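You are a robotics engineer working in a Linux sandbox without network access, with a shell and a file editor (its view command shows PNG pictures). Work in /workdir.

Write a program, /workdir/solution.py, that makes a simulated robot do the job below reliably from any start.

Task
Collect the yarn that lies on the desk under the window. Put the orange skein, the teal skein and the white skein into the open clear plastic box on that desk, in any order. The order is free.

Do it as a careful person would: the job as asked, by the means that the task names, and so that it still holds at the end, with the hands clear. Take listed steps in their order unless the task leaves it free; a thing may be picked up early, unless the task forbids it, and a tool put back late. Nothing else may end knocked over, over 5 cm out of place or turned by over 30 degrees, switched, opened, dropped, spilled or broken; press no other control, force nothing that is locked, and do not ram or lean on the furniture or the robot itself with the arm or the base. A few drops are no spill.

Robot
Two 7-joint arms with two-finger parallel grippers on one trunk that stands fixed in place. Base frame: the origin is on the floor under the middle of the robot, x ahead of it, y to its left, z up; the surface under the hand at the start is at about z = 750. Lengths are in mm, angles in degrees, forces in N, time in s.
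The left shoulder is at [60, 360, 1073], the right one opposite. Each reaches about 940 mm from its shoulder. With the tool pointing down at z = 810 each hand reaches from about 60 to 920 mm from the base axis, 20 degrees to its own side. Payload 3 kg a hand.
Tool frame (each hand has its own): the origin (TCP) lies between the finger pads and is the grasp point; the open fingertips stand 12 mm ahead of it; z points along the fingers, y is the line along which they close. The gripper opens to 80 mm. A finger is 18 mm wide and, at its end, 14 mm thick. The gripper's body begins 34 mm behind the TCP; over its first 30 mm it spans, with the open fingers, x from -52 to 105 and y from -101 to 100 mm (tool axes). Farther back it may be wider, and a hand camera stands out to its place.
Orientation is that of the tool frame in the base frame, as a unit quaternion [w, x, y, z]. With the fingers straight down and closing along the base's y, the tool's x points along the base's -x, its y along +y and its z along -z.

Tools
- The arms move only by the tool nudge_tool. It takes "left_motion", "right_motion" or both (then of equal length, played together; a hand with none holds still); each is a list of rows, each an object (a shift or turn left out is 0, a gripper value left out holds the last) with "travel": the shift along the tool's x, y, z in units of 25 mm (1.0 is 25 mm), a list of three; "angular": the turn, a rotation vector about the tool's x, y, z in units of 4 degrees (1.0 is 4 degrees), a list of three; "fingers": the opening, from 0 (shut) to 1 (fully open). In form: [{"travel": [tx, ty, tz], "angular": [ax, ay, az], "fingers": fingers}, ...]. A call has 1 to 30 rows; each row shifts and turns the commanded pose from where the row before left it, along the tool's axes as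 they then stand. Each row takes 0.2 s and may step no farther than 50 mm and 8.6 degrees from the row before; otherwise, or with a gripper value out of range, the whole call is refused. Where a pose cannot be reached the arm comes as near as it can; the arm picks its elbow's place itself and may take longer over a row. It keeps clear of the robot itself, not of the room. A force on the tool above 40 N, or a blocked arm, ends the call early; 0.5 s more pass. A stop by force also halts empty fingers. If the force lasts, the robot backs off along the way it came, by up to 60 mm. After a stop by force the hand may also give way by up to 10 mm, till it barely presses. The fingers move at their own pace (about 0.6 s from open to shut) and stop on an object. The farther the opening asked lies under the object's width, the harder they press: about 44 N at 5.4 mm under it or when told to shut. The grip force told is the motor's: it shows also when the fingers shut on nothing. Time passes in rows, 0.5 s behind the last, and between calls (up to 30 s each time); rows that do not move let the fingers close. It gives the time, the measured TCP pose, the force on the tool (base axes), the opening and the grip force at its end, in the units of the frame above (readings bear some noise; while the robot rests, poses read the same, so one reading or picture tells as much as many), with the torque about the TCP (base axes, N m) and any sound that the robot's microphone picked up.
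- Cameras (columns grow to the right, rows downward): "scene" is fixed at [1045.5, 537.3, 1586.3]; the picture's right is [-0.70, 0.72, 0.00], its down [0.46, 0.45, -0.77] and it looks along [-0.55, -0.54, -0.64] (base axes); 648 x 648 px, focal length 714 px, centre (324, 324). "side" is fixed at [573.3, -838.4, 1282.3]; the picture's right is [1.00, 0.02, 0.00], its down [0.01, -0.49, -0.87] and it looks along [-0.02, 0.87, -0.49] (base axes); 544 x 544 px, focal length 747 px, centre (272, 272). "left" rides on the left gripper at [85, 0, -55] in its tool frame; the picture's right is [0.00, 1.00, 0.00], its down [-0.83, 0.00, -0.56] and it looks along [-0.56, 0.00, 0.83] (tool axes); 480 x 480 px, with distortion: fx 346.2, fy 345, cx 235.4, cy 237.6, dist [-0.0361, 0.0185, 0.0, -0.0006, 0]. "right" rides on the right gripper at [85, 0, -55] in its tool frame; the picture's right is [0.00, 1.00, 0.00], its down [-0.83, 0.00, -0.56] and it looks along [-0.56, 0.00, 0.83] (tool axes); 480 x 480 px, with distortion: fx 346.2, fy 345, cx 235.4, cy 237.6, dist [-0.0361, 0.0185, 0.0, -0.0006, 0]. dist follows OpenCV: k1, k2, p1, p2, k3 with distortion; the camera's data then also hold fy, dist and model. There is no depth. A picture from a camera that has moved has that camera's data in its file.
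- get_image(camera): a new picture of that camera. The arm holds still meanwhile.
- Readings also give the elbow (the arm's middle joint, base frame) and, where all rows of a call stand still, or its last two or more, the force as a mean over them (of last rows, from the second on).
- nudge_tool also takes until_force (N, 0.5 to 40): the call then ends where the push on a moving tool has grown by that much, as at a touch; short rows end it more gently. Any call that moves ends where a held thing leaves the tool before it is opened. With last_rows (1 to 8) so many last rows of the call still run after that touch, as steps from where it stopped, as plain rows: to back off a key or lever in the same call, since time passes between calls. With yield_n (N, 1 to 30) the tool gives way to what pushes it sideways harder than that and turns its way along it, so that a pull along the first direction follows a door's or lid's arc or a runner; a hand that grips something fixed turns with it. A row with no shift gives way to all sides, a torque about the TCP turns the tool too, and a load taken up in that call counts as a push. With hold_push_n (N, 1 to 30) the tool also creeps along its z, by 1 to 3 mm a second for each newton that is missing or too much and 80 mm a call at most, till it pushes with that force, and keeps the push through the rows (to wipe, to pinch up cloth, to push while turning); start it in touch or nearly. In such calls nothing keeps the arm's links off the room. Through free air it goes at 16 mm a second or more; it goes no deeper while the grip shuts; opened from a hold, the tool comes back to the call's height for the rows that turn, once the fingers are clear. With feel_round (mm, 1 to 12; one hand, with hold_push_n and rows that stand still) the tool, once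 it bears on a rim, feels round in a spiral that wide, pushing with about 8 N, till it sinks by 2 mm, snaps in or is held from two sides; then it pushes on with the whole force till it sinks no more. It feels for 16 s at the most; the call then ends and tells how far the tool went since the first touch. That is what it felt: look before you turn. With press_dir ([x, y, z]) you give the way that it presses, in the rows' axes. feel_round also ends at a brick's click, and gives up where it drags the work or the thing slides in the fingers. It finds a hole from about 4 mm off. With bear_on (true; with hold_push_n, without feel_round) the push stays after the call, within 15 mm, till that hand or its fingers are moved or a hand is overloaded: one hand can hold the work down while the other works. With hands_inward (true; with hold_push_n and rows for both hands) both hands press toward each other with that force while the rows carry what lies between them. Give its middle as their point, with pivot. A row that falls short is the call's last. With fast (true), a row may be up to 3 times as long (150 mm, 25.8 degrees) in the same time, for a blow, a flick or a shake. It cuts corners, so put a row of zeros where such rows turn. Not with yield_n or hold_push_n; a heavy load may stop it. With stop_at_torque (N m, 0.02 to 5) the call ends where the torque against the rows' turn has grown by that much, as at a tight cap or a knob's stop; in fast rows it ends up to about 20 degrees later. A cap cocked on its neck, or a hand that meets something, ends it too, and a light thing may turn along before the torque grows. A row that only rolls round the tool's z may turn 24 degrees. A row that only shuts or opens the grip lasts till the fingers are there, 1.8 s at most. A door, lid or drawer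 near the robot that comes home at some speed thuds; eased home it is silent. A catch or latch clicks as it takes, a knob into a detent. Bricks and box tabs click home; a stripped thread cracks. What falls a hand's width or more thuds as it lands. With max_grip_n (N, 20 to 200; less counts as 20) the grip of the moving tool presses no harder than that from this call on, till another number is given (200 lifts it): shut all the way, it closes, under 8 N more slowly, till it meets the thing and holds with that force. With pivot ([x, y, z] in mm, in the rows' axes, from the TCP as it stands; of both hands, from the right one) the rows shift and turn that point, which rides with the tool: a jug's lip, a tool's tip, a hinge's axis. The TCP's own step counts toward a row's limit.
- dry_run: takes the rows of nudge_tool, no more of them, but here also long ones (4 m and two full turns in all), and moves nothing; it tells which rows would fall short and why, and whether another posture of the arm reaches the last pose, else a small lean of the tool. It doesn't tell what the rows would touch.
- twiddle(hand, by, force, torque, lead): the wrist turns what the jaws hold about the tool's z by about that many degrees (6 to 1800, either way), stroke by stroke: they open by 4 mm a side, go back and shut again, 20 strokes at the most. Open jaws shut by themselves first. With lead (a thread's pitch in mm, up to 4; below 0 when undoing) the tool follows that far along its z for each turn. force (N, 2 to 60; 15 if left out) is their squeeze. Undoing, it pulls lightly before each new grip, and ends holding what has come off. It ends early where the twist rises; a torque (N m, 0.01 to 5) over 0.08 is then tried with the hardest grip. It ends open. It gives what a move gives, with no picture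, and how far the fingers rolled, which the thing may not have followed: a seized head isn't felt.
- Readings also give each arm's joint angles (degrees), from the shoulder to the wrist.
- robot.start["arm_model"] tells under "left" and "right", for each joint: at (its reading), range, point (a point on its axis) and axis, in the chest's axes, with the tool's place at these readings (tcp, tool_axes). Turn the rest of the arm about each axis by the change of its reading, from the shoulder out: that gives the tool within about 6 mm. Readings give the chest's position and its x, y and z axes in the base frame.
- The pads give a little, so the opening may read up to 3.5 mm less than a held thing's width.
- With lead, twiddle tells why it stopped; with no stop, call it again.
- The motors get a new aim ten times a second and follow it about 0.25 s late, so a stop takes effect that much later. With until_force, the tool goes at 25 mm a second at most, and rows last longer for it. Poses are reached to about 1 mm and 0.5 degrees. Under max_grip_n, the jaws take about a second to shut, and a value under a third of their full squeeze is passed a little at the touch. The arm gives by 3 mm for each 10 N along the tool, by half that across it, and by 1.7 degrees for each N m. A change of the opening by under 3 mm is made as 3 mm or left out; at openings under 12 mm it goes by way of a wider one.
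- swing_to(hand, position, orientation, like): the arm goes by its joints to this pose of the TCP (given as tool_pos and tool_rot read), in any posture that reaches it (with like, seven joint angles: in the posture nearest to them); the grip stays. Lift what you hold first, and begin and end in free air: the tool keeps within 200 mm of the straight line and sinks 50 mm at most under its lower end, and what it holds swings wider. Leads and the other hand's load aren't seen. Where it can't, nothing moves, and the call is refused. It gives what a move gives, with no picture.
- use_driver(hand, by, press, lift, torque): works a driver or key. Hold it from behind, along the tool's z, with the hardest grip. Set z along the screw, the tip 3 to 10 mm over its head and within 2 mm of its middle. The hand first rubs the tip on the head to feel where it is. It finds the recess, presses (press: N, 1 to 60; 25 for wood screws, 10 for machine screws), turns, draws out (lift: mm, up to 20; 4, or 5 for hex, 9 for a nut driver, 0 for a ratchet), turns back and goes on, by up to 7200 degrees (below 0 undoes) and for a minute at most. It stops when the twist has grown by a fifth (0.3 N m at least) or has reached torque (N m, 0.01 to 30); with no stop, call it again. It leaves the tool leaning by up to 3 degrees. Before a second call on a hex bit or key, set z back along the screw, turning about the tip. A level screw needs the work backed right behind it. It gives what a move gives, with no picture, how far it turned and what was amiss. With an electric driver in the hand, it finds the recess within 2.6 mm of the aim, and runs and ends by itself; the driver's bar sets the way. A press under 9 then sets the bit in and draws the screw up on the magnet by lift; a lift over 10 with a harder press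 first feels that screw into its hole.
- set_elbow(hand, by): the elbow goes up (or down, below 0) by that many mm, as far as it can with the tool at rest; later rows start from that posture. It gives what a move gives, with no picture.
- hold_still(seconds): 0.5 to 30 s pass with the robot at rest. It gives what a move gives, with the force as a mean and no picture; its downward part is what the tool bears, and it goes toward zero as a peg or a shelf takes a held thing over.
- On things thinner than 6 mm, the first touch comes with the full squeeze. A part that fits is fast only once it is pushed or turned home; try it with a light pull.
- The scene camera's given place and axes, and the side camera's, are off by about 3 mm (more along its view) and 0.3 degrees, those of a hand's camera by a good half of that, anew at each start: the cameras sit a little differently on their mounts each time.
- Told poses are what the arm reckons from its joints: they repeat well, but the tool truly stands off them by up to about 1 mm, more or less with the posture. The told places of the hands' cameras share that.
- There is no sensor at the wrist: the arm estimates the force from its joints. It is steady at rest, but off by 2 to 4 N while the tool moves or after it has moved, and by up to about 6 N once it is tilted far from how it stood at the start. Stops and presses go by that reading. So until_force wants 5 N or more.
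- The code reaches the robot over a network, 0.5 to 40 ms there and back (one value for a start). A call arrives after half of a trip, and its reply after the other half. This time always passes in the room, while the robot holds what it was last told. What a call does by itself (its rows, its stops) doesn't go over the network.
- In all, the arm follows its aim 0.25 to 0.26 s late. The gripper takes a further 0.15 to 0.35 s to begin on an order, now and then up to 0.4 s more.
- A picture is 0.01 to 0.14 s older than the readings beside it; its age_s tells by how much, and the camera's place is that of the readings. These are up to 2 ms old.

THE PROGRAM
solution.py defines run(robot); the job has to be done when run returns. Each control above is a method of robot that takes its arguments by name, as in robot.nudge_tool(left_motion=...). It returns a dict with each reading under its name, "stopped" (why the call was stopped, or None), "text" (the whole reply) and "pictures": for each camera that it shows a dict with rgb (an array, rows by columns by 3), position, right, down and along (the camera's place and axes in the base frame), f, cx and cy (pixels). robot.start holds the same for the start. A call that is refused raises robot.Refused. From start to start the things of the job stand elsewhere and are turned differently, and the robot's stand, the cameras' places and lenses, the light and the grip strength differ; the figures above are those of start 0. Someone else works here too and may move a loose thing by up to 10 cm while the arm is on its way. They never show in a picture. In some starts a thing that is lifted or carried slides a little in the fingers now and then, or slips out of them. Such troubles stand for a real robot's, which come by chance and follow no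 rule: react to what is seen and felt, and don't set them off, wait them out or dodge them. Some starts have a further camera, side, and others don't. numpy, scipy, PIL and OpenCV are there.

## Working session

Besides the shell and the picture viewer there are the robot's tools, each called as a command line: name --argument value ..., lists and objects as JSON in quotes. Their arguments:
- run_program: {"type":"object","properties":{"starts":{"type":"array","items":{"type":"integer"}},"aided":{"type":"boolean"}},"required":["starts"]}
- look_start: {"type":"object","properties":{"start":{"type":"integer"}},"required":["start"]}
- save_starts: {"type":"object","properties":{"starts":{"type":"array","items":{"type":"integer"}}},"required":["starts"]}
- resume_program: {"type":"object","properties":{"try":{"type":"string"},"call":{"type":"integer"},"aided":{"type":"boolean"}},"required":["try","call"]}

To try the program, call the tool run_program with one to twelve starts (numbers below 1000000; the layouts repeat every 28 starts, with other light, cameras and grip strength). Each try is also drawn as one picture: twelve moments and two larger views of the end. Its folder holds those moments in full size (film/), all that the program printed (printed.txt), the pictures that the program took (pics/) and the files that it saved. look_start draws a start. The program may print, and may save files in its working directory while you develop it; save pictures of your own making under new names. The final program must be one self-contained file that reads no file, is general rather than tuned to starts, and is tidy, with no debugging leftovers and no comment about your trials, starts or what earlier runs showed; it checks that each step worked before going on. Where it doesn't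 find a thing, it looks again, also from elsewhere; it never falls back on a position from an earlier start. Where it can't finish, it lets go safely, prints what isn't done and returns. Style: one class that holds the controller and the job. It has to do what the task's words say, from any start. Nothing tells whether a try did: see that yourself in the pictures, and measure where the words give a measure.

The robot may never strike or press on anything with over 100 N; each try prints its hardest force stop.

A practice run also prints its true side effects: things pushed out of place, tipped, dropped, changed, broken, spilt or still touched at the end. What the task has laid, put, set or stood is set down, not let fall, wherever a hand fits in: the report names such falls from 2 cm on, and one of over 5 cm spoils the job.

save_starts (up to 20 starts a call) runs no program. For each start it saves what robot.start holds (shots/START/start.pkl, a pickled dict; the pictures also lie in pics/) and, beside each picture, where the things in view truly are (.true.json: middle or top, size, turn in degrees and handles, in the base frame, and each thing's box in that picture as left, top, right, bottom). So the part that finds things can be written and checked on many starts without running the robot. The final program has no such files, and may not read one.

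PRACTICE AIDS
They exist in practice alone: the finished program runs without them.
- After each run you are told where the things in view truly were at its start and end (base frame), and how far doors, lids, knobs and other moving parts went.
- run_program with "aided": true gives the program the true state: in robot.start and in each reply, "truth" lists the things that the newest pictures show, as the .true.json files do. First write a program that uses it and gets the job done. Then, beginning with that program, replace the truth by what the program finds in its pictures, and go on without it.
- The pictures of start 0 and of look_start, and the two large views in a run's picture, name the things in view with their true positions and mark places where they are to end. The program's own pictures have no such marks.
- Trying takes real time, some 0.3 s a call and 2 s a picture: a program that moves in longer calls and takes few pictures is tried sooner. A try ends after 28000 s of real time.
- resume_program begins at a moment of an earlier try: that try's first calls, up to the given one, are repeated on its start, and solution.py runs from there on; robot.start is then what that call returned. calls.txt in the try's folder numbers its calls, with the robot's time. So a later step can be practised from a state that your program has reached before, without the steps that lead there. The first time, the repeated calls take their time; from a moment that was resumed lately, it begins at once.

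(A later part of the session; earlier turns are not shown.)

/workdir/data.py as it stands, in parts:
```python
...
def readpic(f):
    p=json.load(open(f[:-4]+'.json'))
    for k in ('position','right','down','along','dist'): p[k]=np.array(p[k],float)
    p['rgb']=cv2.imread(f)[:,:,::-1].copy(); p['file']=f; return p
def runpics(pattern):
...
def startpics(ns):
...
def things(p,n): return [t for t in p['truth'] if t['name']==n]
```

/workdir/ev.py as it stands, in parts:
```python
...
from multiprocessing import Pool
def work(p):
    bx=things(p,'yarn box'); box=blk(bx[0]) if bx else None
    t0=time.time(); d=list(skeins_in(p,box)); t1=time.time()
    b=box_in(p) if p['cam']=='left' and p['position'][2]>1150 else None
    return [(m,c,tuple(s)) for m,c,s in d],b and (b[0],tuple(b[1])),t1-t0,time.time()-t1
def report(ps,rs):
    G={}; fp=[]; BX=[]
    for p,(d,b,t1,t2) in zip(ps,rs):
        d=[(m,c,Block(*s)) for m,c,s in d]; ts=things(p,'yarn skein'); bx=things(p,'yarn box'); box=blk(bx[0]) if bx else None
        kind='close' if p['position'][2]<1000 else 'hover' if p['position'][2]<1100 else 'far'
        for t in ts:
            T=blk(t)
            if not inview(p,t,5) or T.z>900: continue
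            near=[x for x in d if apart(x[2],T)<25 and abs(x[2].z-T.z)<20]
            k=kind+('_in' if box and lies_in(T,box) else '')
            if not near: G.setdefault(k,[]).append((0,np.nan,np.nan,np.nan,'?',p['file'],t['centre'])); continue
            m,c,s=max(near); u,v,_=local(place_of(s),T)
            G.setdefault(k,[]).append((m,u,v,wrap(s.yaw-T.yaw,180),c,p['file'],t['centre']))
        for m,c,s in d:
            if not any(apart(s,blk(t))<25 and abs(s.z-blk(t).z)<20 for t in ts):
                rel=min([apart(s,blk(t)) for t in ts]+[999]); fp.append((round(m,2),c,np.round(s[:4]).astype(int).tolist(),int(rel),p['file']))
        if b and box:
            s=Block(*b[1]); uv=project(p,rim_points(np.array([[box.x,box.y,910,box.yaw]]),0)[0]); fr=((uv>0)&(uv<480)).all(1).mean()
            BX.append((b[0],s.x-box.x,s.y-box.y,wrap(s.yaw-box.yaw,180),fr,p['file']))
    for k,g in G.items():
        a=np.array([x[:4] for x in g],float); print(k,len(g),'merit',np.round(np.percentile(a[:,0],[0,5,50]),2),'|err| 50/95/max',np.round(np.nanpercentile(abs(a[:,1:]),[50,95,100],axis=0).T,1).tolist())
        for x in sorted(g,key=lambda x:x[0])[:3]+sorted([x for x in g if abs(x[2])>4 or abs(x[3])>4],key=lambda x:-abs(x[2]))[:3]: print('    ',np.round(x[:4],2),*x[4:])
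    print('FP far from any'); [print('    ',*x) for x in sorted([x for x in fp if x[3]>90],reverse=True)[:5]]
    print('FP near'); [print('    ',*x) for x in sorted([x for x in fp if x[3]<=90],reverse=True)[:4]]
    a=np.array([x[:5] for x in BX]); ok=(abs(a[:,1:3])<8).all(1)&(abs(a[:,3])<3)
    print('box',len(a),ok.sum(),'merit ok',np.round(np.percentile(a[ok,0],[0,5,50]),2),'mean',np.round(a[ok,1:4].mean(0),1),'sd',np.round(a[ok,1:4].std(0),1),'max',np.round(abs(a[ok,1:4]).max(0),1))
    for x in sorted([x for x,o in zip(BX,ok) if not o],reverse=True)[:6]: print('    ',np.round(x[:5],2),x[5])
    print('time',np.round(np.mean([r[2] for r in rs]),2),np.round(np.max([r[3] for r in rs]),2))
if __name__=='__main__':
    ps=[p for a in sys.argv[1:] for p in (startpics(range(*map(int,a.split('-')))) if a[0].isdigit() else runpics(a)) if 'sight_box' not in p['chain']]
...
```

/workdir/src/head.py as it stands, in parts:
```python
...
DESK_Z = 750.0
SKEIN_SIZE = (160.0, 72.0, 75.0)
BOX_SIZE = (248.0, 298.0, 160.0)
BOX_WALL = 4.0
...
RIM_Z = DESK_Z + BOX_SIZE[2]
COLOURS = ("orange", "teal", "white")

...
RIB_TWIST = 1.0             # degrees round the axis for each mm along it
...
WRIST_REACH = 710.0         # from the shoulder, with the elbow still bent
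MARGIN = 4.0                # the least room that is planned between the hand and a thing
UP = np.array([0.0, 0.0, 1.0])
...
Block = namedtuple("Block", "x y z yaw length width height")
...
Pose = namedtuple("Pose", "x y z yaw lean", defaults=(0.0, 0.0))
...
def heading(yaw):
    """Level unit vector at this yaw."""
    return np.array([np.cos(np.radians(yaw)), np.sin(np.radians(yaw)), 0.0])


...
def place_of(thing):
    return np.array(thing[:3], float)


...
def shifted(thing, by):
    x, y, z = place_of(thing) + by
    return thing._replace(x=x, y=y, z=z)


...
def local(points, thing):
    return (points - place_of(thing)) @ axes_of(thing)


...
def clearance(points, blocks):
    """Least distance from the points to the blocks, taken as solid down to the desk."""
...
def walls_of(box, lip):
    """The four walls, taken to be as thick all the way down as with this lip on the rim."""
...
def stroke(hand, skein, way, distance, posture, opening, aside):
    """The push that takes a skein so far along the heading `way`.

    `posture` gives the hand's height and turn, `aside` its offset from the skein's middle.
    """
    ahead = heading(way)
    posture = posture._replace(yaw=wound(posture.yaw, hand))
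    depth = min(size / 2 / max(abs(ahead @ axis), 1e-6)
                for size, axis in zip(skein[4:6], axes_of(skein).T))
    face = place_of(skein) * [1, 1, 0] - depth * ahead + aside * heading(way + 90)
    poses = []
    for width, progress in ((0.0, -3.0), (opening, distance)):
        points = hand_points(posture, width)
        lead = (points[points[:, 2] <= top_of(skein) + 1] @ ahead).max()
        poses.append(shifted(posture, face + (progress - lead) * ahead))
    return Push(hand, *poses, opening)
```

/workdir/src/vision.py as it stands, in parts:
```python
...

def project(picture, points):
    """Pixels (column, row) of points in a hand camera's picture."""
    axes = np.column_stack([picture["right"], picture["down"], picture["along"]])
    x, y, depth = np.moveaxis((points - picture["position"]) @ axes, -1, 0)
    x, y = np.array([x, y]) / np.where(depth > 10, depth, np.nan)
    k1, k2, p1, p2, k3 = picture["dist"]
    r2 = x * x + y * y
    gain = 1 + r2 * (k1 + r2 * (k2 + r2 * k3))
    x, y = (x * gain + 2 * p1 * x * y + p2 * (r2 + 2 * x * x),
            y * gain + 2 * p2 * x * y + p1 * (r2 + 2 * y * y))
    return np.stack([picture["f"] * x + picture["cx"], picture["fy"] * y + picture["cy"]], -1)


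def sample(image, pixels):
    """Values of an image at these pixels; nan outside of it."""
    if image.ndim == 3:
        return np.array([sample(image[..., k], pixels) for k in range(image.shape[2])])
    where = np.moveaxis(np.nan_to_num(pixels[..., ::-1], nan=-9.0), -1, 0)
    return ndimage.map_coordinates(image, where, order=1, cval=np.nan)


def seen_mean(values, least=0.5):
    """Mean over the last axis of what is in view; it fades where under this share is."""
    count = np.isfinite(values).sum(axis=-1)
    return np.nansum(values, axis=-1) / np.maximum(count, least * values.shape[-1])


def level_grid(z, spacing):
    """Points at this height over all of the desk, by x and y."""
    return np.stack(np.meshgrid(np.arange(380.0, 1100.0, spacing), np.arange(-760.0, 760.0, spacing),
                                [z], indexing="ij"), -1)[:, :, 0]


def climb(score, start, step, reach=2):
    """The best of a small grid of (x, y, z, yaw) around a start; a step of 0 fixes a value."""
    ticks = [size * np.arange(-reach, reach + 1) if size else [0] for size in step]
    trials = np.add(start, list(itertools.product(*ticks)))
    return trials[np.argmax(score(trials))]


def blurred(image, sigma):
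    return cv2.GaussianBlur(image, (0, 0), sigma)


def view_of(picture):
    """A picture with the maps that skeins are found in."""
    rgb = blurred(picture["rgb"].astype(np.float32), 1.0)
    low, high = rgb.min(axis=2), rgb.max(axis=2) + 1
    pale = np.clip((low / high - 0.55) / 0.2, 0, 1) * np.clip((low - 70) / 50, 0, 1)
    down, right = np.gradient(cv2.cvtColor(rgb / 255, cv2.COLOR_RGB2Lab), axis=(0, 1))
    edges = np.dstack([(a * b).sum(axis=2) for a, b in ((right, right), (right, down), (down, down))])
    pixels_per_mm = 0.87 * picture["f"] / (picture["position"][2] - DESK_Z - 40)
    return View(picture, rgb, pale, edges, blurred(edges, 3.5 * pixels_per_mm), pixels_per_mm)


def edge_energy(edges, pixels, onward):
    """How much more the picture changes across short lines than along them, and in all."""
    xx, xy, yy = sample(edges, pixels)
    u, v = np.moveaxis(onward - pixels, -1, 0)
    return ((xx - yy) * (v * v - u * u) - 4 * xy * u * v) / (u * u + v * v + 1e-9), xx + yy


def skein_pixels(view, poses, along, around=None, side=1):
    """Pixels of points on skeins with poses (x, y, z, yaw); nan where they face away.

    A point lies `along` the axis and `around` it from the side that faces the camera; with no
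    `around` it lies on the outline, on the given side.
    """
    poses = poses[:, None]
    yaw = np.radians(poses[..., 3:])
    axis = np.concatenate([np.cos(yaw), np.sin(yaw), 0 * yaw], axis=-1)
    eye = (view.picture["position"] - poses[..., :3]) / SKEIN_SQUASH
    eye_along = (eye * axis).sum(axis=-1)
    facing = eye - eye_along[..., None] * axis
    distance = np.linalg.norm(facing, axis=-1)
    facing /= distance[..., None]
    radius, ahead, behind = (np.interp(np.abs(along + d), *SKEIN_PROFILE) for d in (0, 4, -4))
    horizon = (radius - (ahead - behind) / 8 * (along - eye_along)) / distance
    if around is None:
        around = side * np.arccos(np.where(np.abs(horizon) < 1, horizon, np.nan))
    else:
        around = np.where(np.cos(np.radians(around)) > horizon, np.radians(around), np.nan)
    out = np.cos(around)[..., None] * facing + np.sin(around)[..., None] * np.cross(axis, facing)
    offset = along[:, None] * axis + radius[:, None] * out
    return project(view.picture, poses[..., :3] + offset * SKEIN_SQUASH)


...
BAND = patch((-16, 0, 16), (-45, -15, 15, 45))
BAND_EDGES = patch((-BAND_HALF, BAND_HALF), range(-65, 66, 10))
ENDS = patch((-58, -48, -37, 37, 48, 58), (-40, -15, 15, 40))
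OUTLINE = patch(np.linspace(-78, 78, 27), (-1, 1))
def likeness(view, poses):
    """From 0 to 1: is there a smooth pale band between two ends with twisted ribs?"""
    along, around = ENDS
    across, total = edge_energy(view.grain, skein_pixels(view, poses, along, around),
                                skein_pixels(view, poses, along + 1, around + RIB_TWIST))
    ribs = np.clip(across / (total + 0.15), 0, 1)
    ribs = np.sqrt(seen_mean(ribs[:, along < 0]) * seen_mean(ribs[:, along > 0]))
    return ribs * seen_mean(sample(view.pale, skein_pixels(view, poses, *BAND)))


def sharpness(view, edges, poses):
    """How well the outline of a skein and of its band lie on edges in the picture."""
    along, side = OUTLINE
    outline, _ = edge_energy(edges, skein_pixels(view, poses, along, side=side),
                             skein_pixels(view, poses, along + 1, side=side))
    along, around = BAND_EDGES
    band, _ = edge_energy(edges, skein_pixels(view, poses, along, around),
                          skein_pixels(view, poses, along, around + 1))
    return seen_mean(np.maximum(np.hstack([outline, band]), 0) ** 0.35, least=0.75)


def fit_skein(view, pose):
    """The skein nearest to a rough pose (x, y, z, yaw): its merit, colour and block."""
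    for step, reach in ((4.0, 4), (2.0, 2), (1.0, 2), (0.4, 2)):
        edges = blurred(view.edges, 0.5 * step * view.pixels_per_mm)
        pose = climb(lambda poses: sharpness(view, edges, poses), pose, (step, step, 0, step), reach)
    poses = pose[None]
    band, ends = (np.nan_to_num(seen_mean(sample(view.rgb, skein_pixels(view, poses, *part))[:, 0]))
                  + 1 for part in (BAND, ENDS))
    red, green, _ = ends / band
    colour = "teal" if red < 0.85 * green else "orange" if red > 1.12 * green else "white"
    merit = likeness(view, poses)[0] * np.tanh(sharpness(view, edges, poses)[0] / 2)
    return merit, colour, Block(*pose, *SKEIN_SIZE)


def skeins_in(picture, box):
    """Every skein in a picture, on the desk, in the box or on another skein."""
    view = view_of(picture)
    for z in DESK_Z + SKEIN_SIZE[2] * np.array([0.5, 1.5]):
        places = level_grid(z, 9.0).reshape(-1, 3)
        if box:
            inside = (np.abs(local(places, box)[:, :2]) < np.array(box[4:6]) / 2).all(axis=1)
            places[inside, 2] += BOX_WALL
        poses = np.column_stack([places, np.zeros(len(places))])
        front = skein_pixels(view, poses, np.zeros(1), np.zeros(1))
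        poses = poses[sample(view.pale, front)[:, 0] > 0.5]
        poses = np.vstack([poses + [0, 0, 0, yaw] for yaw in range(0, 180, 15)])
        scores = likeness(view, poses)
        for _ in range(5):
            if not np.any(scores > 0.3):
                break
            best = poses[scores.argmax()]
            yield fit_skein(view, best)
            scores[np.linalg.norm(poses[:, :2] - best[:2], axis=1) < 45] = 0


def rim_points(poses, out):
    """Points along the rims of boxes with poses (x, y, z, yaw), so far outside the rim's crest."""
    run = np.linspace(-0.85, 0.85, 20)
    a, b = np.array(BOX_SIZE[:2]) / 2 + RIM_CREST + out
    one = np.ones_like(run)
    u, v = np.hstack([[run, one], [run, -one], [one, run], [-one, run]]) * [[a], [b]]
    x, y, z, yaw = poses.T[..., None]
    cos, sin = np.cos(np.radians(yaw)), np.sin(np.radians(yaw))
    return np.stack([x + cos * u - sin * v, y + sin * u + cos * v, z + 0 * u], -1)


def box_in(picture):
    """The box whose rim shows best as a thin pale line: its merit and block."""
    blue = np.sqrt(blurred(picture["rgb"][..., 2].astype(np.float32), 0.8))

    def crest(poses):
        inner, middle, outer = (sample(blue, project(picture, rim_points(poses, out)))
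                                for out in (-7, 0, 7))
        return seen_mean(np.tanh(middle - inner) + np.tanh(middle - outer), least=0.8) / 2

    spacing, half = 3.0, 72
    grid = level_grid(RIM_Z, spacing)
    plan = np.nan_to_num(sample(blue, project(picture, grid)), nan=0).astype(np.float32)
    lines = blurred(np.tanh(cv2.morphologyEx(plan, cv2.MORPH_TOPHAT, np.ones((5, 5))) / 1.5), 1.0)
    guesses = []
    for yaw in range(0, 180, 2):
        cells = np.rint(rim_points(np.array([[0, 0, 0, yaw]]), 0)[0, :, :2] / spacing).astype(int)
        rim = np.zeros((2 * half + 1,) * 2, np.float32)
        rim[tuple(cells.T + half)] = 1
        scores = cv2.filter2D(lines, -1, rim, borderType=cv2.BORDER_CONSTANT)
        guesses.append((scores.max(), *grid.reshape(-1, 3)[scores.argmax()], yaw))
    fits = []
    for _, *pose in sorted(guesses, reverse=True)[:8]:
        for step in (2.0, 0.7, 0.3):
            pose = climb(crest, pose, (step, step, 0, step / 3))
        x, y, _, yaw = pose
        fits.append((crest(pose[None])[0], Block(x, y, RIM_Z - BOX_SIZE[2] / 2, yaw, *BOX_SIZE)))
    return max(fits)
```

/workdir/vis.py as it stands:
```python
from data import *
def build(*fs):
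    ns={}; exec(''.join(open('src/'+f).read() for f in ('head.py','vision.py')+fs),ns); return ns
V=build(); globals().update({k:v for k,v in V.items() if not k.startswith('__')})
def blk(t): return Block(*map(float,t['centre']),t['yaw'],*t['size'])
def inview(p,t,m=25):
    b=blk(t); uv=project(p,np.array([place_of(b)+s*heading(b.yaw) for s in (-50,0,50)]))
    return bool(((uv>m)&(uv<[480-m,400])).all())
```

```bash
cd /workdir && python - <<'E'
v=open('src/vision.py').read()
a=v.index('def edge_energy'); b=v.index('def skein_pixels')
v=v[:a]+'''def on_edge(edges, pixels, onward, faint):
    """From 0 to 1: do edges run along these short lines? Those under `faint` count little."""
    xx, xy, yy = sample(edges, pixels)
    u, v = np.moveaxis(onward - pixels, -1, 0)
    across = ((xx - yy) * (v * v - u * u) - 4 * xy * u * v) / (u * u + v * v + 1e-9)
    return np.clip(across / (xx + yy + faint), 0, 1)


'''+v[b:]
v=v.replace('''    across, total = edge_energy(view.grain, skein_pixels(view, poses, along, around),
                                skein_pixels(view, poses, along + 1, around + RIB_TWIST))
    ribs = np.clip(across / (total + 0.15), 0, 1)
''','''    ribs = on_edge(view.grain, skein_pixels(view, poses, along, around),
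                   skein_pixels(view, poses, along + 1, around + RIB_TWIST), faint=0.15)
''')
a=v.index('def sharpness'); b=v.index('def fit_skein')
v=v[:a]+'''def sharpness(view, edges, poses, faint):
    """From 0 to 1: do the outlines of a skein and of its band lie on edges in the picture?"""
    along, side = OUTLINE
    outline = on_edge(edges, skein_pixels(view, poses, along, side=side),
                      skein_pixels(view, poses, along + 1, side=side), faint)
    along, around = BAND_EDGES
    band = on_edge(edges, skein_pixels(view, poses, along, around),
                   skein_pixels(view, poses, along, around + 1), faint)
    return seen_mean(np.hstack([outline, band]), least=0.75)


'''+v[b:]
v=v.replace('sharpness(view, edges, poses), pose,','sharpness(view, edges, poses, KF), pose,').replace('likeness(view, poses)[0] * np.tanh(sharpness(view, edges, poses)[0] / 2)','np.sqrt(likeness(view, poses)[0]) * sharpness(view, edges, poses, KM)[0]')
v=v.replace('def project(','import os; KF=float(os.environ.get("KF",10)); KM=float(os.environ.get("KM",2))\ndef project(',1)
open('src/vision.py','w').write(v)
e=open('ev.py').read()
e=e.replace('''if not inview(p,t,5) or T.z>900: continue''','''if not inview(p,t,5) or T.z>900 or hazy(p,T,box): continue''')
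e=e.replace('def work(p):','''def hazy(p,T,box):
    if not box: return False
    c=p['position']; r=False
    for s in (-40,0,40):
        q=place_of(T)+s*heading(T.yaw); line=c+(q-c)*np.linspace(0,1,200)[:,None]
        r|=clearance(line,walls_of(box,8))<5
    return r
def work(p):''')
open('ev.py','w').write(e)
E
export OMP_NUM_THREADS=1; KF=10 python ev.py 0-40 'runs/011*' | cut -c1-150;  KF=40 python ev.py 0-40 'runs/011*' | grep -v "^ " | cut -c1-150
```

```text
far 206 merit [0.   0.   0.62] |err| 50/95/max [[1.8, 4.3, 6.0], [1.3, 3.3, 23.1], [0.4, 1.1, 13.2]]
     [ 0. nan nan nan] ? shots/0/pics/000_left.png [755.0, -29.0, 787.0]
     [ 0. nan nan nan] ? shots/3/pics/000_left.png [701.0, 52.0, 787.0]
     [ 0. nan nan nan] ? shots/3/pics/000_left.png [716.0, -129.0, 787.0]
     [ 0.23 -0.59 23.14 13.2 ] orange runs/011_start12/pics/037_left.png [594.0, 128.0, 787.0]
     [ 0.63 -1.7   5.57  0.  ] orange shots/10/pics/000_left.png [695.0, 38.0, 787.0]
     [ 0.81  2.75 -4.83 -0.4 ] teal shots/36/pics/000_right.png [635.0, -47.0, 787.0]
hover 15 merit [0.49 0.58 0.7 ] |err| 50/95/max [[1.6, 4.0, 4.9], [1.2, 2.8, 4.4], [0.4, 1.6, 3.0]]
     [ 0.49 -4.87 -1.15 -3.  ] white runs/011_start12/pics/063_right.png [648.0, -223.0, 787.0]
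     [ 0.62  3.6  -1.    0.  ] white runs/011_start20/pics/145_right.png [701.0, -252.0, 787.0]
     [ 0.67 -1.6   2.    1.  ] white runs/011_start0/pics/062_right.png [643.0, -322.0, 787.0]
     [ 0.72  0.83  4.36 -0.6 ] white runs/011_start12/pics/012_left.png [648.0, -223.0, 787.0]
close 12 merit [0.   0.2  0.52] |err| 50/95/max [[2.0, 3.5, 4.1], [0.6, 1.8, 2.0], [0.4, 1.6, 1.8]]
     [ 0. nan nan nan] ? runs/011_start0/pics/016_left.png [643.0, -322.0, 787.0]
     [ 0.37 -4.08 -1.39  1.4 ] white runs/011_start12/pics/068_right.png [648.0, -223.0, 787.0]
     [ 0.45 -1.98 -1.43  1.  ] white runs/011_start12/pics/097_left.png [640.0, -150.0, 787.0]
far_in 54 merit [0.   0.   0.62] |err| 50/95/max [[2.6, 3.4, 3.6], [1.6, 2.6, 4.4], [0.4, 1.0, 1.2]]
     [ 0. nan nan nan] ? runs/011_start0/pics/113_left.png [651.0, 216.0, 791.0]
     [ 0. nan nan nan] ? runs/011_start0/pics/130_left.png [657.0, 147.0, 791.0]
     [ 0. nan nan nan] ? runs/011_start0/pics/155_left.png [657.0, 147.0, 791.0]
     [ 0.61  0.92  4.42 -0.4 ] white runs/011_start12/pics/164_left.png [685.0, 234.0, 791.0]
FP far from any
     0.29 orange [916, 210, 788, 7] 266 runs/011_start0/pics/157_right.png
     0.28 white [820, 24, 862, 59] 122 shots/31/pics/000_right.png
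     0.27 white [779, 377, 862, 88] 411 shots/2/pics/000_left.png
     0.26 white [1114, -574, 788, 159] 579 shots/19/pics/000_right.png
     0.26 white [1114, -645, 862, 158] 713 runs/011_start0/pics/115_right.png
FP near
     0.37 teal [594, -104, 862, 156] 56 shots/18/pics/000_left.png
     0.37 orange [647, 2, 862, 26] 73 shots/3/pics/000_right.png
     0.36 teal [594, -72, 862, 8] 47 shots/8/pics/000_right.png
     0.35 teal [651, -163, 862, 5] 62 runs/011_start20/pics/093_right.png
box 74 72 merit ok [0.53 0.63 0.83] mean [-2.1  0.1 -0.1] sd [2.3 1.8 0.3] max [6.3 5.3 0.8]
     [ 0.53 -8.    1.3   0.03  0.95] shots/34/pics/000_left.png
     [  0.36 -39.7  -98.7   89.43   0.71] shots/23/pics/000_left.png
time 0.81 0.54
far 206 merit [0.   0.   0.62] |err| 50/95/max [[1.8, 4.2, 6.0], [1.2, 3.4, 7.1], [0.4, 1.0, 6.2]]
hover 15 merit [0.49 0.58 0.7 ] |err| 50/95/max [[1.5, 4.0, 4.8], [1.2, 2.8, 4.4], [0.4, 1.6, 3.0]]
close 12 merit [0.   0.19 0.51] |err| 50/95/max [[2.0, 3.0, 3.0], [0.6, 2.0, 2.0], [0.4, 2.6, 3.0]]
far_in 54 merit [0.   0.   0.62] |err| 50/95/max [[2.6, 3.2, 3.5], [1.6, 2.6, 4.4], [0.4, 0.8, 1.0]]
FP far from any
FP near
box 74 72 merit ok [0.53 0.63 0.83] mean [-2.1  0.1 -0.1] sd [2.3 1.8 0.3] max [6.3 5.3 0.8]
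time 0.78 0.5
```

```bash
cd /workdir && cat > show.py <<'E'
import sys
from vis import *
def draw(p,dets,im=None):
    im=p['rgb'].copy() if im is None else im; v=view_of(p)
    for m,c,s in dets:
        P=np.array([s[:4]],float)
        for uv in np.vstack([skein_pixels(v,P,OUTLINE[0],side=OUTLINE[1])[0],skein_pixels(v,P,*BAND_EDGES)[0]]):
            if np.isfinite(uv).all(): cv2.circle(im,tuple(np.rint(uv).astype(int)),1,(0,0,255) if m>.4 else (255,0,255),-1)
        uv=project(p,place_of(s)); cv2.putText(im,f'{m:.2f}{c[0]}',tuple(np.nan_to_num(uv).astype(int)),0,.45,(255,255,0),1)
    cv2.putText(im,p['file'].replace('runs/','').replace('/pics','')[:-4],(3,470),0,.5,(0,255,0),2)
    return im
def sheet(ims,out,cols=3):
    while len(ims)%cols: ims.append(np.zeros_like(ims[0]))
    cv2.imwrite(out,np.vstack([np.hstack(ims[i:i+cols]) for i in range(0,len(ims),cols)])[:,:,::-1])
if __name__=='__main__':
    ims=[]
    for f in sys.argv[1:]:
        p=readpic(f); ims.append(draw(p,[d for d in skeins_in(p,None) if d[0]>.2]))
    sheet(ims,'v/c.png')
E
KF=40 python show.py shots/0/pics/000_left.png shots/3/pics/000_left.png runs/011_start0/pics/016_left.png runs/011_start12/pics/063_right.png runs/011_start12/pics/068_right.png runs/011_start0/pics/130_left.png
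```

```text
(no output)
```

View /workdir/v/c.png

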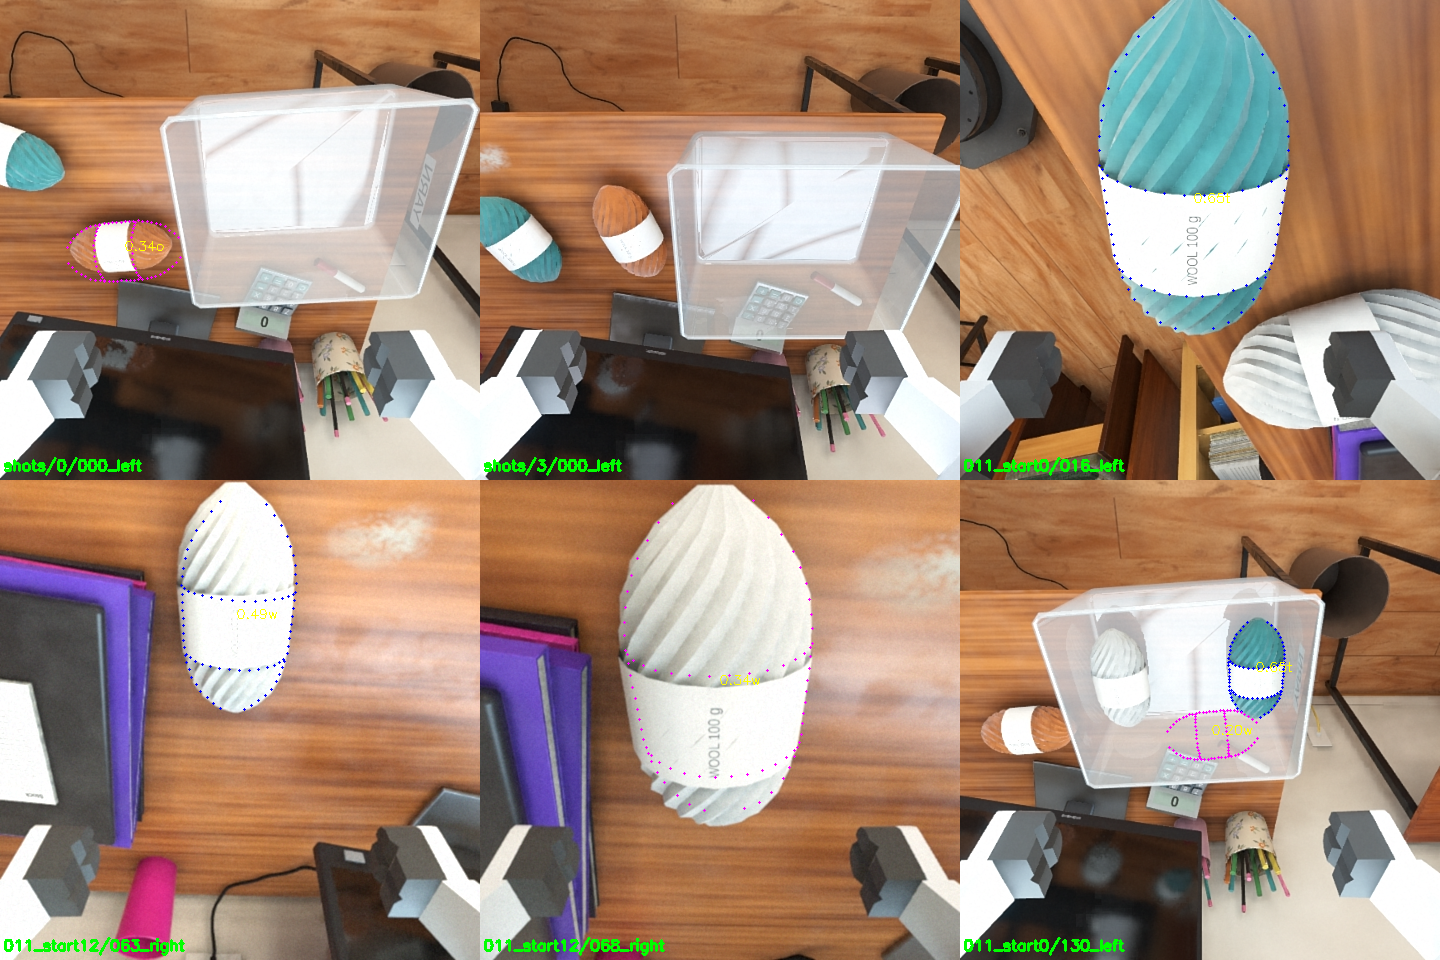

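```bash
cd /workdir && python - <<'E'
v=open('src/vision.py').read()
a=v.index('def fit_skein'); b=v.index('def rim_points')
v=v[:a]+'''def fit_skein(view, pose):
    """The skein nearest to a rough pose (x, y, z, yaw): its merit, colour and block."""
    eye, height = view.picture["position"], pose[2]

    def resized(poses):
        """A change of z slides the skein along the line of sight, so only its size changes."""
        level = np.column_stack([poses[:, :2], np.full(len(poses), height)])
        share = (poses[:, 2:3] - eye[2]) / (height - eye[2])
        return np.column_stack([eye + share * (level - eye), poses[:, 3]])

    for step, rise, reach in ((4.0, 0, 3), (2.0, 3.0, 2), (1.0, 2.0, 1), (0.5, 1.0, 1), (0.3, 0, 2)):
        edges = blurred(view.edges, 0.5 * step * view.pixels_per_mm)
        pose = climb(lambda poses: sharpness(view, edges, resized(poses), faint=KF),
                     pose, (step, step, rise, step), reach)
    best = resized(pose[None])
    band, ends = (1 + seen_mean(sample(view.rgb, skein_pixels(view, best, *part))[:, 0], least=0.1)
                  for part in (BAND, ENDS))
    red, green, _ = ends / band
    colour = "teal" if red < 0.85 * green else "orange" if red > 1.12 * green else "white"
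    merit = np.sqrt(likeness(view, best)[0]) * sharpness(view, edges, best, faint=KM)[0]
    return merit, colour, Block(pose[0], pose[1], height, pose[3], *SKEIN_SIZE)


def skeins_in(picture, box):
    """What looks like a skein in a picture, on the desk, in the box or on another skein."""
    view = view_of(picture)
    for z in DESK_Z + SKEIN_SIZE[2] * np.array([0.5, 1.5]):
        places = level_grid(z, 8.0).reshape(-1, 3)
        if box:
            inside = (np.abs(local(places, box)[:, :2]) < np.array(box[4:6]) / 2).all(axis=1)
            places[inside, 2] += BOX_WALL
        poses = np.column_stack([places, np.zeros(len(places))])
        front = skein_pixels(view, poses, np.zeros(1), np.zeros(1))
        poses = poses[sample(view.pale, front)[:, 0] > 0.5]
        poses = np.vstack([poses + [0, 0, 0, yaw] for yaw in range(0, 180, 15)])
        scores = likeness(view, poses)
        poses, scores = poses[scores > 0.2], scores[scores > 0.2]
        scores = np.sqrt(scores) * sharpness(view, view.grain, poses, faint=KC)
        for _ in range(6):
            if not scores.any():
                break
            best = poses[scores.argmax()]
            yield fit_skein(view, best)
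            scores[np.linalg.norm(poses[:, :2] - best[:2], axis=1) < 35] = 0


'''+v[b:]
v=v.replace('KF=float(os.environ.get("KF",10));','KF=float(os.environ.get("KF",30)); KC=float(os.environ.get("KC",3));')
v=v.replace('np.arange(380.0, 1100.0, spacing)','np.arange(380.0, 1000.0, spacing)')
open('src/vision.py','w').write(v)
e=open('ev.py').read()
e=e.replace("uv=project","uv=project").replace("if not inview(p,t,5) or","if not inview(p,t,5) or (kind!='far' and abs(project(p,place_of(T))[0]-236)>100) or")
open('ev.py','w').write(e)
E
export OMP_NUM_THREADS=1; python ev.py 0-40 'runs/011*' | cut -c1-150
```

```text
far 206 merit [0.47 0.49 0.64] |err| 50/95/max [[1.5, 3.8, 5.8], [1.5, 3.9, 5.5], [0.5, 1.2, 2.0]]
     [ 0.47  1.5  -2.34 -0.7 ] orange runs/011_start12/pics/133_left.png [594.0, 128.0, 787.0]
     [ 0.47  3.5  -1.   -0.2 ] white shots/31/pics/000_right.png [609.0, -264.0, 787.0]
     [ 0.47  1.28 -2.62 -1.  ] orange runs/011_start12/pics/116_left.png [594.0, 128.0, 787.0]
     [ 0.63 -1.8   5.47 -0.2 ] orange shots/10/pics/000_left.png [695.0, 38.0, 787.0]
     [ 0.6 -1.5  5.   0.5] teal shots/15/pics/000_left.png [700.0, -60.0, 787.0]
     [0.56 1.47 4.84 0.5 ] teal runs/011_start12/pics/006_right.png [721.0, -30.0, 787.0]
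hover 11 merit [0.61 0.61 0.73] |err| 50/95/max [[1.8, 3.0, 3.5], [1.0, 1.8, 2.0], [0.2, 0.6, 0.7]]
     [ 0.61 -1.97  0.6   0.  ] white runs/011_start12/pics/063_right.png [648.0, -223.0, 787.0]
     [ 0.62  3.5  -1.    0.3 ] white runs/011_start20/pics/145_right.png [701.0, -252.0, 787.0]
     [ 0.69 -1.3   1.5   0.  ] white runs/011_start20/pics/170_left.png [662.0, -125.0, 787.0]
close 11 merit [0.52 0.55 0.63] |err| 50/95/max [[2.0, 3.1, 3.2], [0.8, 2.0, 2.0], [0.3, 0.7, 0.8]]
     [ 0.52  3.   -0.7   0.5 ] white runs/011_start20/pics/150_right.png [701.0, -252.0, 787.0]
     [ 0.58  2.    0.8  -0.1 ] white runs/011_start0/pics/095_left.png [605.0, -174.0, 787.0]
     [ 0.59 -2.    2.    0.3 ] white runs/011_start20/pics/175_left.png [662.0, -125.0, 787.0]
far_in 54 merit [0.4  0.44 0.62] |err| 50/95/max [[2.5, 3.2, 3.4], [1.5, 2.8, 4.0], [0.3, 0.7, 1.1]]
     [0.4  2.8  1.31 0.5 ] white runs/011_start0/pics/113_left.png [651.0, 216.0, 791.0]
     [ 0.42 -1.3   1.2  -0.6 ] white runs/011_start20/pics/197_left.png [684.0, 290.0, 791.0]
     [ 0.43 -2.2   1.    0.  ] white runs/011_start20/pics/192_left.png [684.0, 290.0, 791.0]
     [0.61 0.93 4.02 0.  ] white runs/011_start12/pics/164_left.png [685.0, 234.0, 791.0]
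FP far from any
     0.34 white [920, 309, 788, 4] 365 shots/23/pics/000_right.png
     0.31 white [922, 259, 788, 0] 365 shots/34/pics/000_right.png
     0.31 orange [922, 211, 788, 3] 272 runs/011_start0/pics/185_right.png
     0.3 white [459, -492, 788, 62] 669 runs/011_start0/pics/191_left.png
     0.3 orange [922, 211, 788, 4] 272 runs/011_start0/pics/157_right.png
FP near
     0.41 teal [650, -192, 862, 6] 59 shots/32/pics/000_right.png
     0.4 teal [665, 19, 862, 122] 74 runs/011_start12/pics/004_left.png
     0.39 teal [634, 411, 866, 6] 61 runs/011_start12/pics/116_left.png
     0.39 teal [595, -104, 862, 157] 56 shots/18/pics/000_left.png
box 74 72 merit ok [0.53 0.63 0.83] mean [-2.1  0.1 -0.1] sd [2.3 1.8 0.3] max [6.3 5.3 0.8]
     [ 0.53 -8.    1.3   0.03  0.95] shots/34/pics/000_left.png
     [  0.36 -39.7  -98.7   89.43   0.71] shots/23/pics/000_left.png
time 1.06 0.45
```

```bash
cd /workdir && cat > t3.py <<'E'
from vis import *
def offs(p):
    g=blurred(p['rgb'].astype(np.float32).mean(2),1.0); gx=np.tanh(np.gradient(g,axis=1)/8)[335:425]; gy=np.tanh(np.gradient(g,axis=0)/8)[335:425]
    d=np.arange(120,205); cs=np.arange(-16,16.1,.25); r=np.arange(90)[:,None]+0*d; S=[]
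    for c in cs:
        f=lambda im,s:ndimage.map_coordinates(im,[r,p['cx']+c+s*d+0*r],order=1)
        S.append((-f(gx,1)*f(gx,-1)+f(gy,1)*f(gy,-1)).mean())
    return cs[np.argmax(S)]*100/p['f'],max(S)
a=np.array([offs(p) for p in startpics(range(40))]); print(np.round(a[:,0],1).tolist(),a[:,0].std(),a[:,1].min())
ps=runpics('runs/011*'); import collections; G=collections.defaultdict(list); E=collections.defaultdict(list)
for p in ps:
    if 'sight_box' in p['chain']: continue
    k=(p['file'].split('/')[1],p['cam']); G[k].append(offs(p)[0])
    if p['position'][2]<1000:
        T=min(map(blk,things(p,'yarn skein')),key=lambda t:np.linalg.norm(place_of(t)-p['position']-p['along']*150))
        s=fit_skein(view_of(p),np.array(T[:4]))[2]; E[k].append(round(float((place_of(s)-place_of(T))@p['right']),1))
for k in G: print(k,np.round(np.percentile(G[k],[0,50,100]),1),E[k])
# rim
ps=[p for p in ps+startpics(range(40)) if p['cam']=='left' and p['position'][2]>1150]
for z,c in ((910,5.3),(907,5.3),(904,5.3),(907,4.3),(907,6.3),(904,6.5)):
    V['RIM_CREST']=c; R=[]
    for p in ps:
        b=blk(things(p,'yarn box')[0]); blue=np.sqrt(blurred(p['rgb'][...,2].astype(np.float32),.8))
        def crest(P):
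            i,m,o=(sample(blue,project(p,rim_points(P,k))) for k in (-7,0,7)); return seen_mean(np.tanh(m-i)+np.tanh(m-o),.8)/2
        q=[b.x,b.y,z,b.yaw]
        for st in (2,.7,.3): q=climb(crest,q,(st,st,0,st/3))
        R.append((q[0]-b.x,q[1]-b.y,crest(q[None])[0]))
    print(z,c,np.round(np.mean(R,0),2),np.round(np.std(R,0),2))
E
python t3.py
```

```text
[-1.2, -0.9, -3.2, -0.9, 0.8, -1.9, -1.0, -3.2, -0.1, -0.9, -0.4, -1.2, -1.1, -0.5, 0.1, 0.2, 1.1, -0.1, -0.7, -0.4, 1.7, 0.5, -1.5, -0.6, -0.9, -0.1, -0.1, 1.0, 2.2, 0.1, 1.9, 1.3, 0.3, 0.6, 1.1, -4.2, -0.4, 1.0, 0.1, -1.0, 0.8, -0.1, 1.3, 0.4, 0.2, -1.5, -0.7, -0.4, 0.7, 1.0, 0.4, 1.4, -1.3, -0.4, 1.6, 1.2, 1.4, 1.0, -0.7, -1.3, -2.1, -0.4, 2.1, 0.4, 1.9, -3.4, -0.4, -0.1, 1.3, -2.4, -1.2, 0.5, -0.1, -1.9, 0.4, -0.1, -2.5, 1.0, -1.3, -2.1] 1.3271087274091835 0.03714776039123535
('011_start0', 'left') [-1.2 -1.2 -1.1] [-0.2, -0.7, -0.8]
('011_start0', 'right') [-1.  -0.9 -0.9] [-2.0, -1.2]
('011_start12', 'left') [-0.9 -0.9 -0.9] [-0.1, 0.5]
('011_start12', 'right') [-0.3 -0.1 -0.1] [-0.7]
('011_start20', 'left') [0.7 0.8 0.8] [1.7, 1.3, 1.7]
('011_start20', 'right') [-0.4 -0.3 -0.2] [-0.7]
910 5.3 [-2.08  0.1   0.8 ] [2.32 1.79 0.1 ]
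907 5.3 [-0.08  0.26  0.83] [2.22 1.78 0.09]
904 5.3 [1.72 0.58 0.77] [2.47 1.93 0.14]
907 4.3 [-0.01  0.21  0.79] [2.48 1.73 0.12]
907 6.3 [-0.3   0.56  0.82] [2.36 1.81 0.09]
904 6.5 [1.75 0.63 0.82] [2.39 1.93 0.09]
```

```bash
cd /workdir && cat > t4.py <<'E'
from vis import *
ps=startpics(range(40))
seen=set()
for p in ps:
    for t in p['truth']:
        if t['name'] not in seen and 'key' not in t['name']: seen.add(t['name']); print(t['name'],t['centre'],t.get('size'),t.get('yaw'))
ims=[]
for p in [ps[i] for i in (18,19,24,25,50,51)]:
    w=things(p,'webcam shutter')[0]['centre']; g=level_grid(830,2.)
    pl=np.nan_to_num(sample(p['rgb'].astype(np.float32),project(p,g))).transpose(1,2,0).astype(np.uint8).copy()
    c=np.array([w[0]-4,w[1]+1,830.]); P=[c+s*heading(77) for s in (-270,270)]
    for q in P+[c]: cv2.circle(pl,(int((q[1]+760)/2),int((q[0]-380)/2)),3,(0,255,0),-1)
    ims.append(pl[60:])
cv2.imwrite('v/c.png',np.vstack([np.hstack(ims[i:i+2]) for i in (0,2,4)])[:,:,::-1])
E
python t4.py
```

```text
yarn skein [643.0, -322.0, 787.0] [160.0, 72.0, 75.0] -180.0
yarn box [634.0, 250.0, 830.0] [248.0, 298.0, 160.0] -176.0
webcam shutter [913.0, 28.0, 1173.0] None None
memo pad [762.0, -477.0, 818.0] [90.0, 140.0, 4.0] -95.0
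tablet case [761.0, -479.0, 810.0] [200.0, 270.0, 12.0] -97.0
pocket folder [761.0, -484.0, 797.0] [240.0, 300.0, 14.0] -96.0
sale computer power button [875.0, -139.0, 839.0] None None
day planner [767.0, -478.0, 781.0] [240.0, 300.0, 18.0] -99.0
order book [765.0, -482.0, 757.0] [240.0, 300.0, 14.0] -96.0
sale computer [964.0, 16.0, 967.0] [516.0, 180.0, 435.0] -103.0
```

View /workdir/v/c.png

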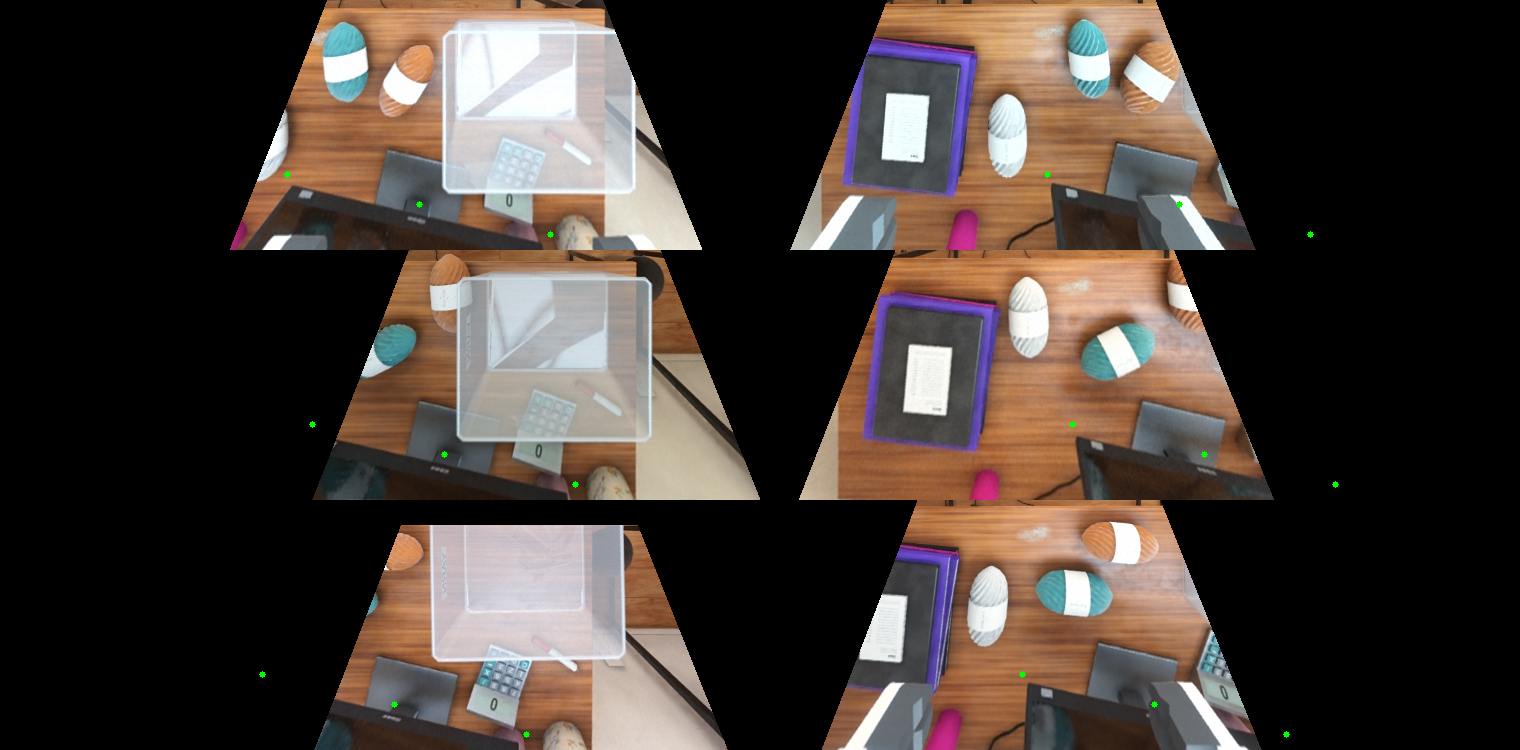

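```bash
cd /workdir && python - <<'E'
v=open('src/vision.py').read()
v=v.replace('import os; KF=float(os.environ.get("KF",30)); KC=float(os.environ.get("KC",3)); KM=float(os.environ.get("KM",2))\n','')
v=v.replace('faint=KF','faint=30').replace('faint=KM','faint=2').replace('faint=KC','faint=3')
v=v.replace('''def view_of(picture):''','''def camera_offset(picture):
    """How far a hand camera truly sits toward its right, told by the open fingers' symmetry."""
    down, right = np.tanh(np.array(np.gradient(blurred(picture["rgb"].mean(axis=2), 1.0))) / 8)
    outward, row = np.meshgrid(np.arange(120, 205), np.arange(335, 425))

    def symmetry(shift):
        pixels = np.array([np.dstack([picture["cx"] + shift + side * outward, row])
                           for side in (1, -1)])
        return (sample(down, pixels).prod(axis=0) - sample(right, pixels).prod(axis=0)).sum()

    return -max(np.arange(-20, 20, 0.25), key=symmetry) * FINGER_DEPTH / picture["f"]


def view_of(picture):''')
a=v.index('def rim_points'); b=v.index('def box_in')
v=v[:a]+'''def best_skeins(found):
    """The likeliest skein of each colour, no two of them in one place."""
    skeins = {}
    for merit, colour, skein in sorted(found, reverse=True):
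        if merit >= SKEIN_MERIT and colour not in skeins and all(
                np.linalg.norm(place_of(skein) - place_of(other)) > 55 for other in skeins.values()):
            skeins[colour] = skein
    return skeins


def laid_out(poses, along, across):
    """Points of a level pattern, for each of the poses (x, y, z, yaw)."""
    x, y, z, yaw = poses.T[..., None]
    cos, sin = np.cos(np.radians(yaw)), np.sin(np.radians(yaw))
    return np.stack([x + cos * along - sin * across, y + sin * along + cos * across,
                     z + 0 * along], -1)


def rim_points(poses, out):
    """Points round the rims of boxes, so far outside the rim's pale line."""
    run, one = np.linspace(-0.85, 0.85, 20), np.ones(20)
    square = np.hstack([[run, one], [run, -one], [one, run], [-one, run]])
    return laid_out(poses, *square * (np.array(BOX_SIZE[:2])[:, None] / 2 + RIM_LINE[0] + out))


'''+v[b:]
v=v.replace('grid = level_grid(RIM_Z, spacing)','grid = level_grid(RIM_Z + RIM_LINE[1], spacing)')
v+='''def screen_in(pictures):
    """The room that the computer's screen takes, found by its dark lower edge; or None."""
    darks = [np.clip((85 - blurred(picture["rgb"].max(axis=2).astype(np.float32), 1.5)) / 35, 0, 1)
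             for picture in pictures]
    half = SCREEN_WIDTH / 2
    run, ends = np.linspace(-half + 8, half - 8, 16), np.array([-1, 1, -1, 1])
    inside = np.r_[run, ends * (half - 8)], np.r_[np.full(16, -8), -8, -8, -16, -16]
    outside = np.r_[run, ends * (half + 16)], np.r_[np.full(16, 8), -8, -8, 0, 0]

    def edge(poses):
        return seen_mean(np.hstack([sample(dark, project(picture, laid_out(poses, *inside)))
                                    - sample(dark, project(picture, laid_out(poses, *outside)))
                                    for picture, dark in zip(pictures, darks)]))

    pose = climb(edge, (920, 80, SCREEN_Z[0], 90), (9, 20, 0, 2.5), reach=12)
    for step in (4.0, 1.5):
        pose = climb(edge, pose, (step, 2 * step, 0, step / 4))
    if edge(pose[None])[0] < 0.25:
        return None
    screen = Block(*pose[:2], np.mean(SCREEN_Z), pose[3], SCREEN_WIDTH + 30, 100, np.ptp(SCREEN_Z))
    return shifted(screen, -25 * heading(screen.yaw + 90))


def binders_in(picture):
    """The stack of binders, found by its purple cover; or None."""
    grid = level_grid(BINDERS_TOP - 15, 3.0)
    red, green, blue = sample(picture["rgb"].astype(np.float32), project(picture, grid))
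    purple = ((blue > 1.4 * green + 15) & (blue > 0.95 * red)).astype(np.uint8)
    patches, _ = ndimage.label(cv2.morphologyEx(purple, cv2.MORPH_CLOSE, np.ones((9, 9))))
    sizes = np.bincount(patches.ravel())[1:]
    if not np.any(sizes > 200):
        return None
    cover = grid[patches == 1 + sizes.argmax()][:, :2].astype(np.float32)
    middle, (length, width), yaw = cv2.minAreaRect(cover)
    return Block(*middle, (DESK_Z + BINDERS_TOP) / 2, yaw, length + 8, width + 8,
                 BINDERS_TOP - DESK_Z)


'''
open('src/vision.py','w').write(v)
h=open('src/head.py').read()
a=h.index('RIM_CREST'); b=h.index('\n',a)
h=h[:a]+'''RIM_LINE = (5.6, -3.0)      # outward from the walls and upward from the rim
FINGER_DEPTH = 100.0        # from a hand camera to the pads
SKEIN_MERIT = 0.36          # the least merit that counts as found
BOX_MERIT = 0.5'''+h[b:]
h=h.replace('COLOURS =','SCREEN_WIDTH = 516.0\nSCREEN_Z = (830.0, 1190.0)\nBINDERS_TOP = 820.0\nCOLOURS =')
h=h.replace('MARGIN = 4.0 ','MARGIN = 6.0 ')
h=h.replace('((0.0, -3.0), (opening, distance))','((0.0, -3.0 if posture.lean else -7.0), (opening, distance))')
a=h.index('POSTS ='); b=h.index('\n',a)
h=h[:a]+'''# Where the hands wait, and where they look from: always, for the box, for a missing skein.
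RESTS = {"left": Pose(460, 400, 1220), "right": Pose(440, -400, 1220)}
DESK_POSTS = (("right", Pose(470, -270, 1220)), ("left", Pose(480, 90, 1220)))
BOX_POSTS = (Pose(480, 310, 1240), Pose(480, 460, 1240), Pose(480, 150, 1240), Pose(600, 350, 1250))
SPARE_POSTS = (("left", Pose(600, 20, 1130)), ("right", Pose(600, -200, 1130)),
               ("left", Pose(660, 380, 1200, -90)), ("right", Pose(520, -480, 1200)),
               ("left", Pose(520, 520, 1200)), ("right", Pose(660, -260, 1200, 90)))'''+h[b:]
open('src/head.py','w').write(h)
E
cat > t5.py <<'E'
from vis import *
ps=startpics(range(60)) if os.path.exists('shots/59') else startpics(range(40)); R=[]
for l,r in zip(ps[::2],ps[1::2]):
    w=things(l,'webcam shutter'); s=screen_in([r,l]); b=binders_in(r); f=things(r,'pocket folder')
    if w and s: u=local(np.array([*w[0]['centre'][:2],0]),s); R.append((u[0],u[1],s.yaw))
    else: print(l['file'],s and np.round(s[:4]))
    if len(R)%6==0: print('  binder',b and np.round(b).tolist(),f and (f[0]['centre'],f[0]['yaw']),round(camera_offset(l),1))
    if not b: print('no binder',r['file'])
print(np.round(np.percentile(R,[0,5,50,95,100],axis=0).T,1))
E
time python t5.py
```

```text
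shots/1/pics/000_left.png [ 947.   71. 1010.   78.]
shots/4/pics/000_left.png [ 960.   70. 1010.   78.]
  binder [761.0, -423.0, 785.0, 81.0, 249.0, 318.0, 70.0] [] -0.1
shots/11/pics/000_left.png [1001.  119. 1010.   77.]
  binder [761.0, -530.0, 785.0, 83.0, 265.0, 318.0, 70.0] [] -2.2
shots/16/pics/000_left.png [ 979.  234. 1010.   76.]
shots/18/pics/000_left.png [ 982.  157. 1010.   76.]
  binder [761.0, -429.0, 785.0, 81.0, 252.0, 320.0, 70.0] ([761.0, -434.0, 797.0], -96.0) -0.2
shots/24/pics/000_left.png [ 947.  119. 1010.   77.]
shots/27/pics/000_left.png [ 951.   74. 1010.   77.]
shots/29/pics/000_left.png [ 946.   66. 1010.   78.]
  binder [759.0, -457.0, 785.0, 81.0, 217.0, 322.0, 70.0] [] -2.1
shots/35/pics/000_left.png [ 944.  120. 1010.   78.]
shots/36/pics/000_left.png [ 951.  120. 1010.   77.]
shots/39/pics/000_left.png [ 996.  127. 1010.   78.]
[[-58.5 -52.7  -2.    3.   20.2]
 [ 32.3  32.5  35.7  41.6  42.3]
 [ 76.5  76.5  77.5  78.1  78.9]]
real	0m4.966s
user	0m4.543s
sys	0m0.628s
```

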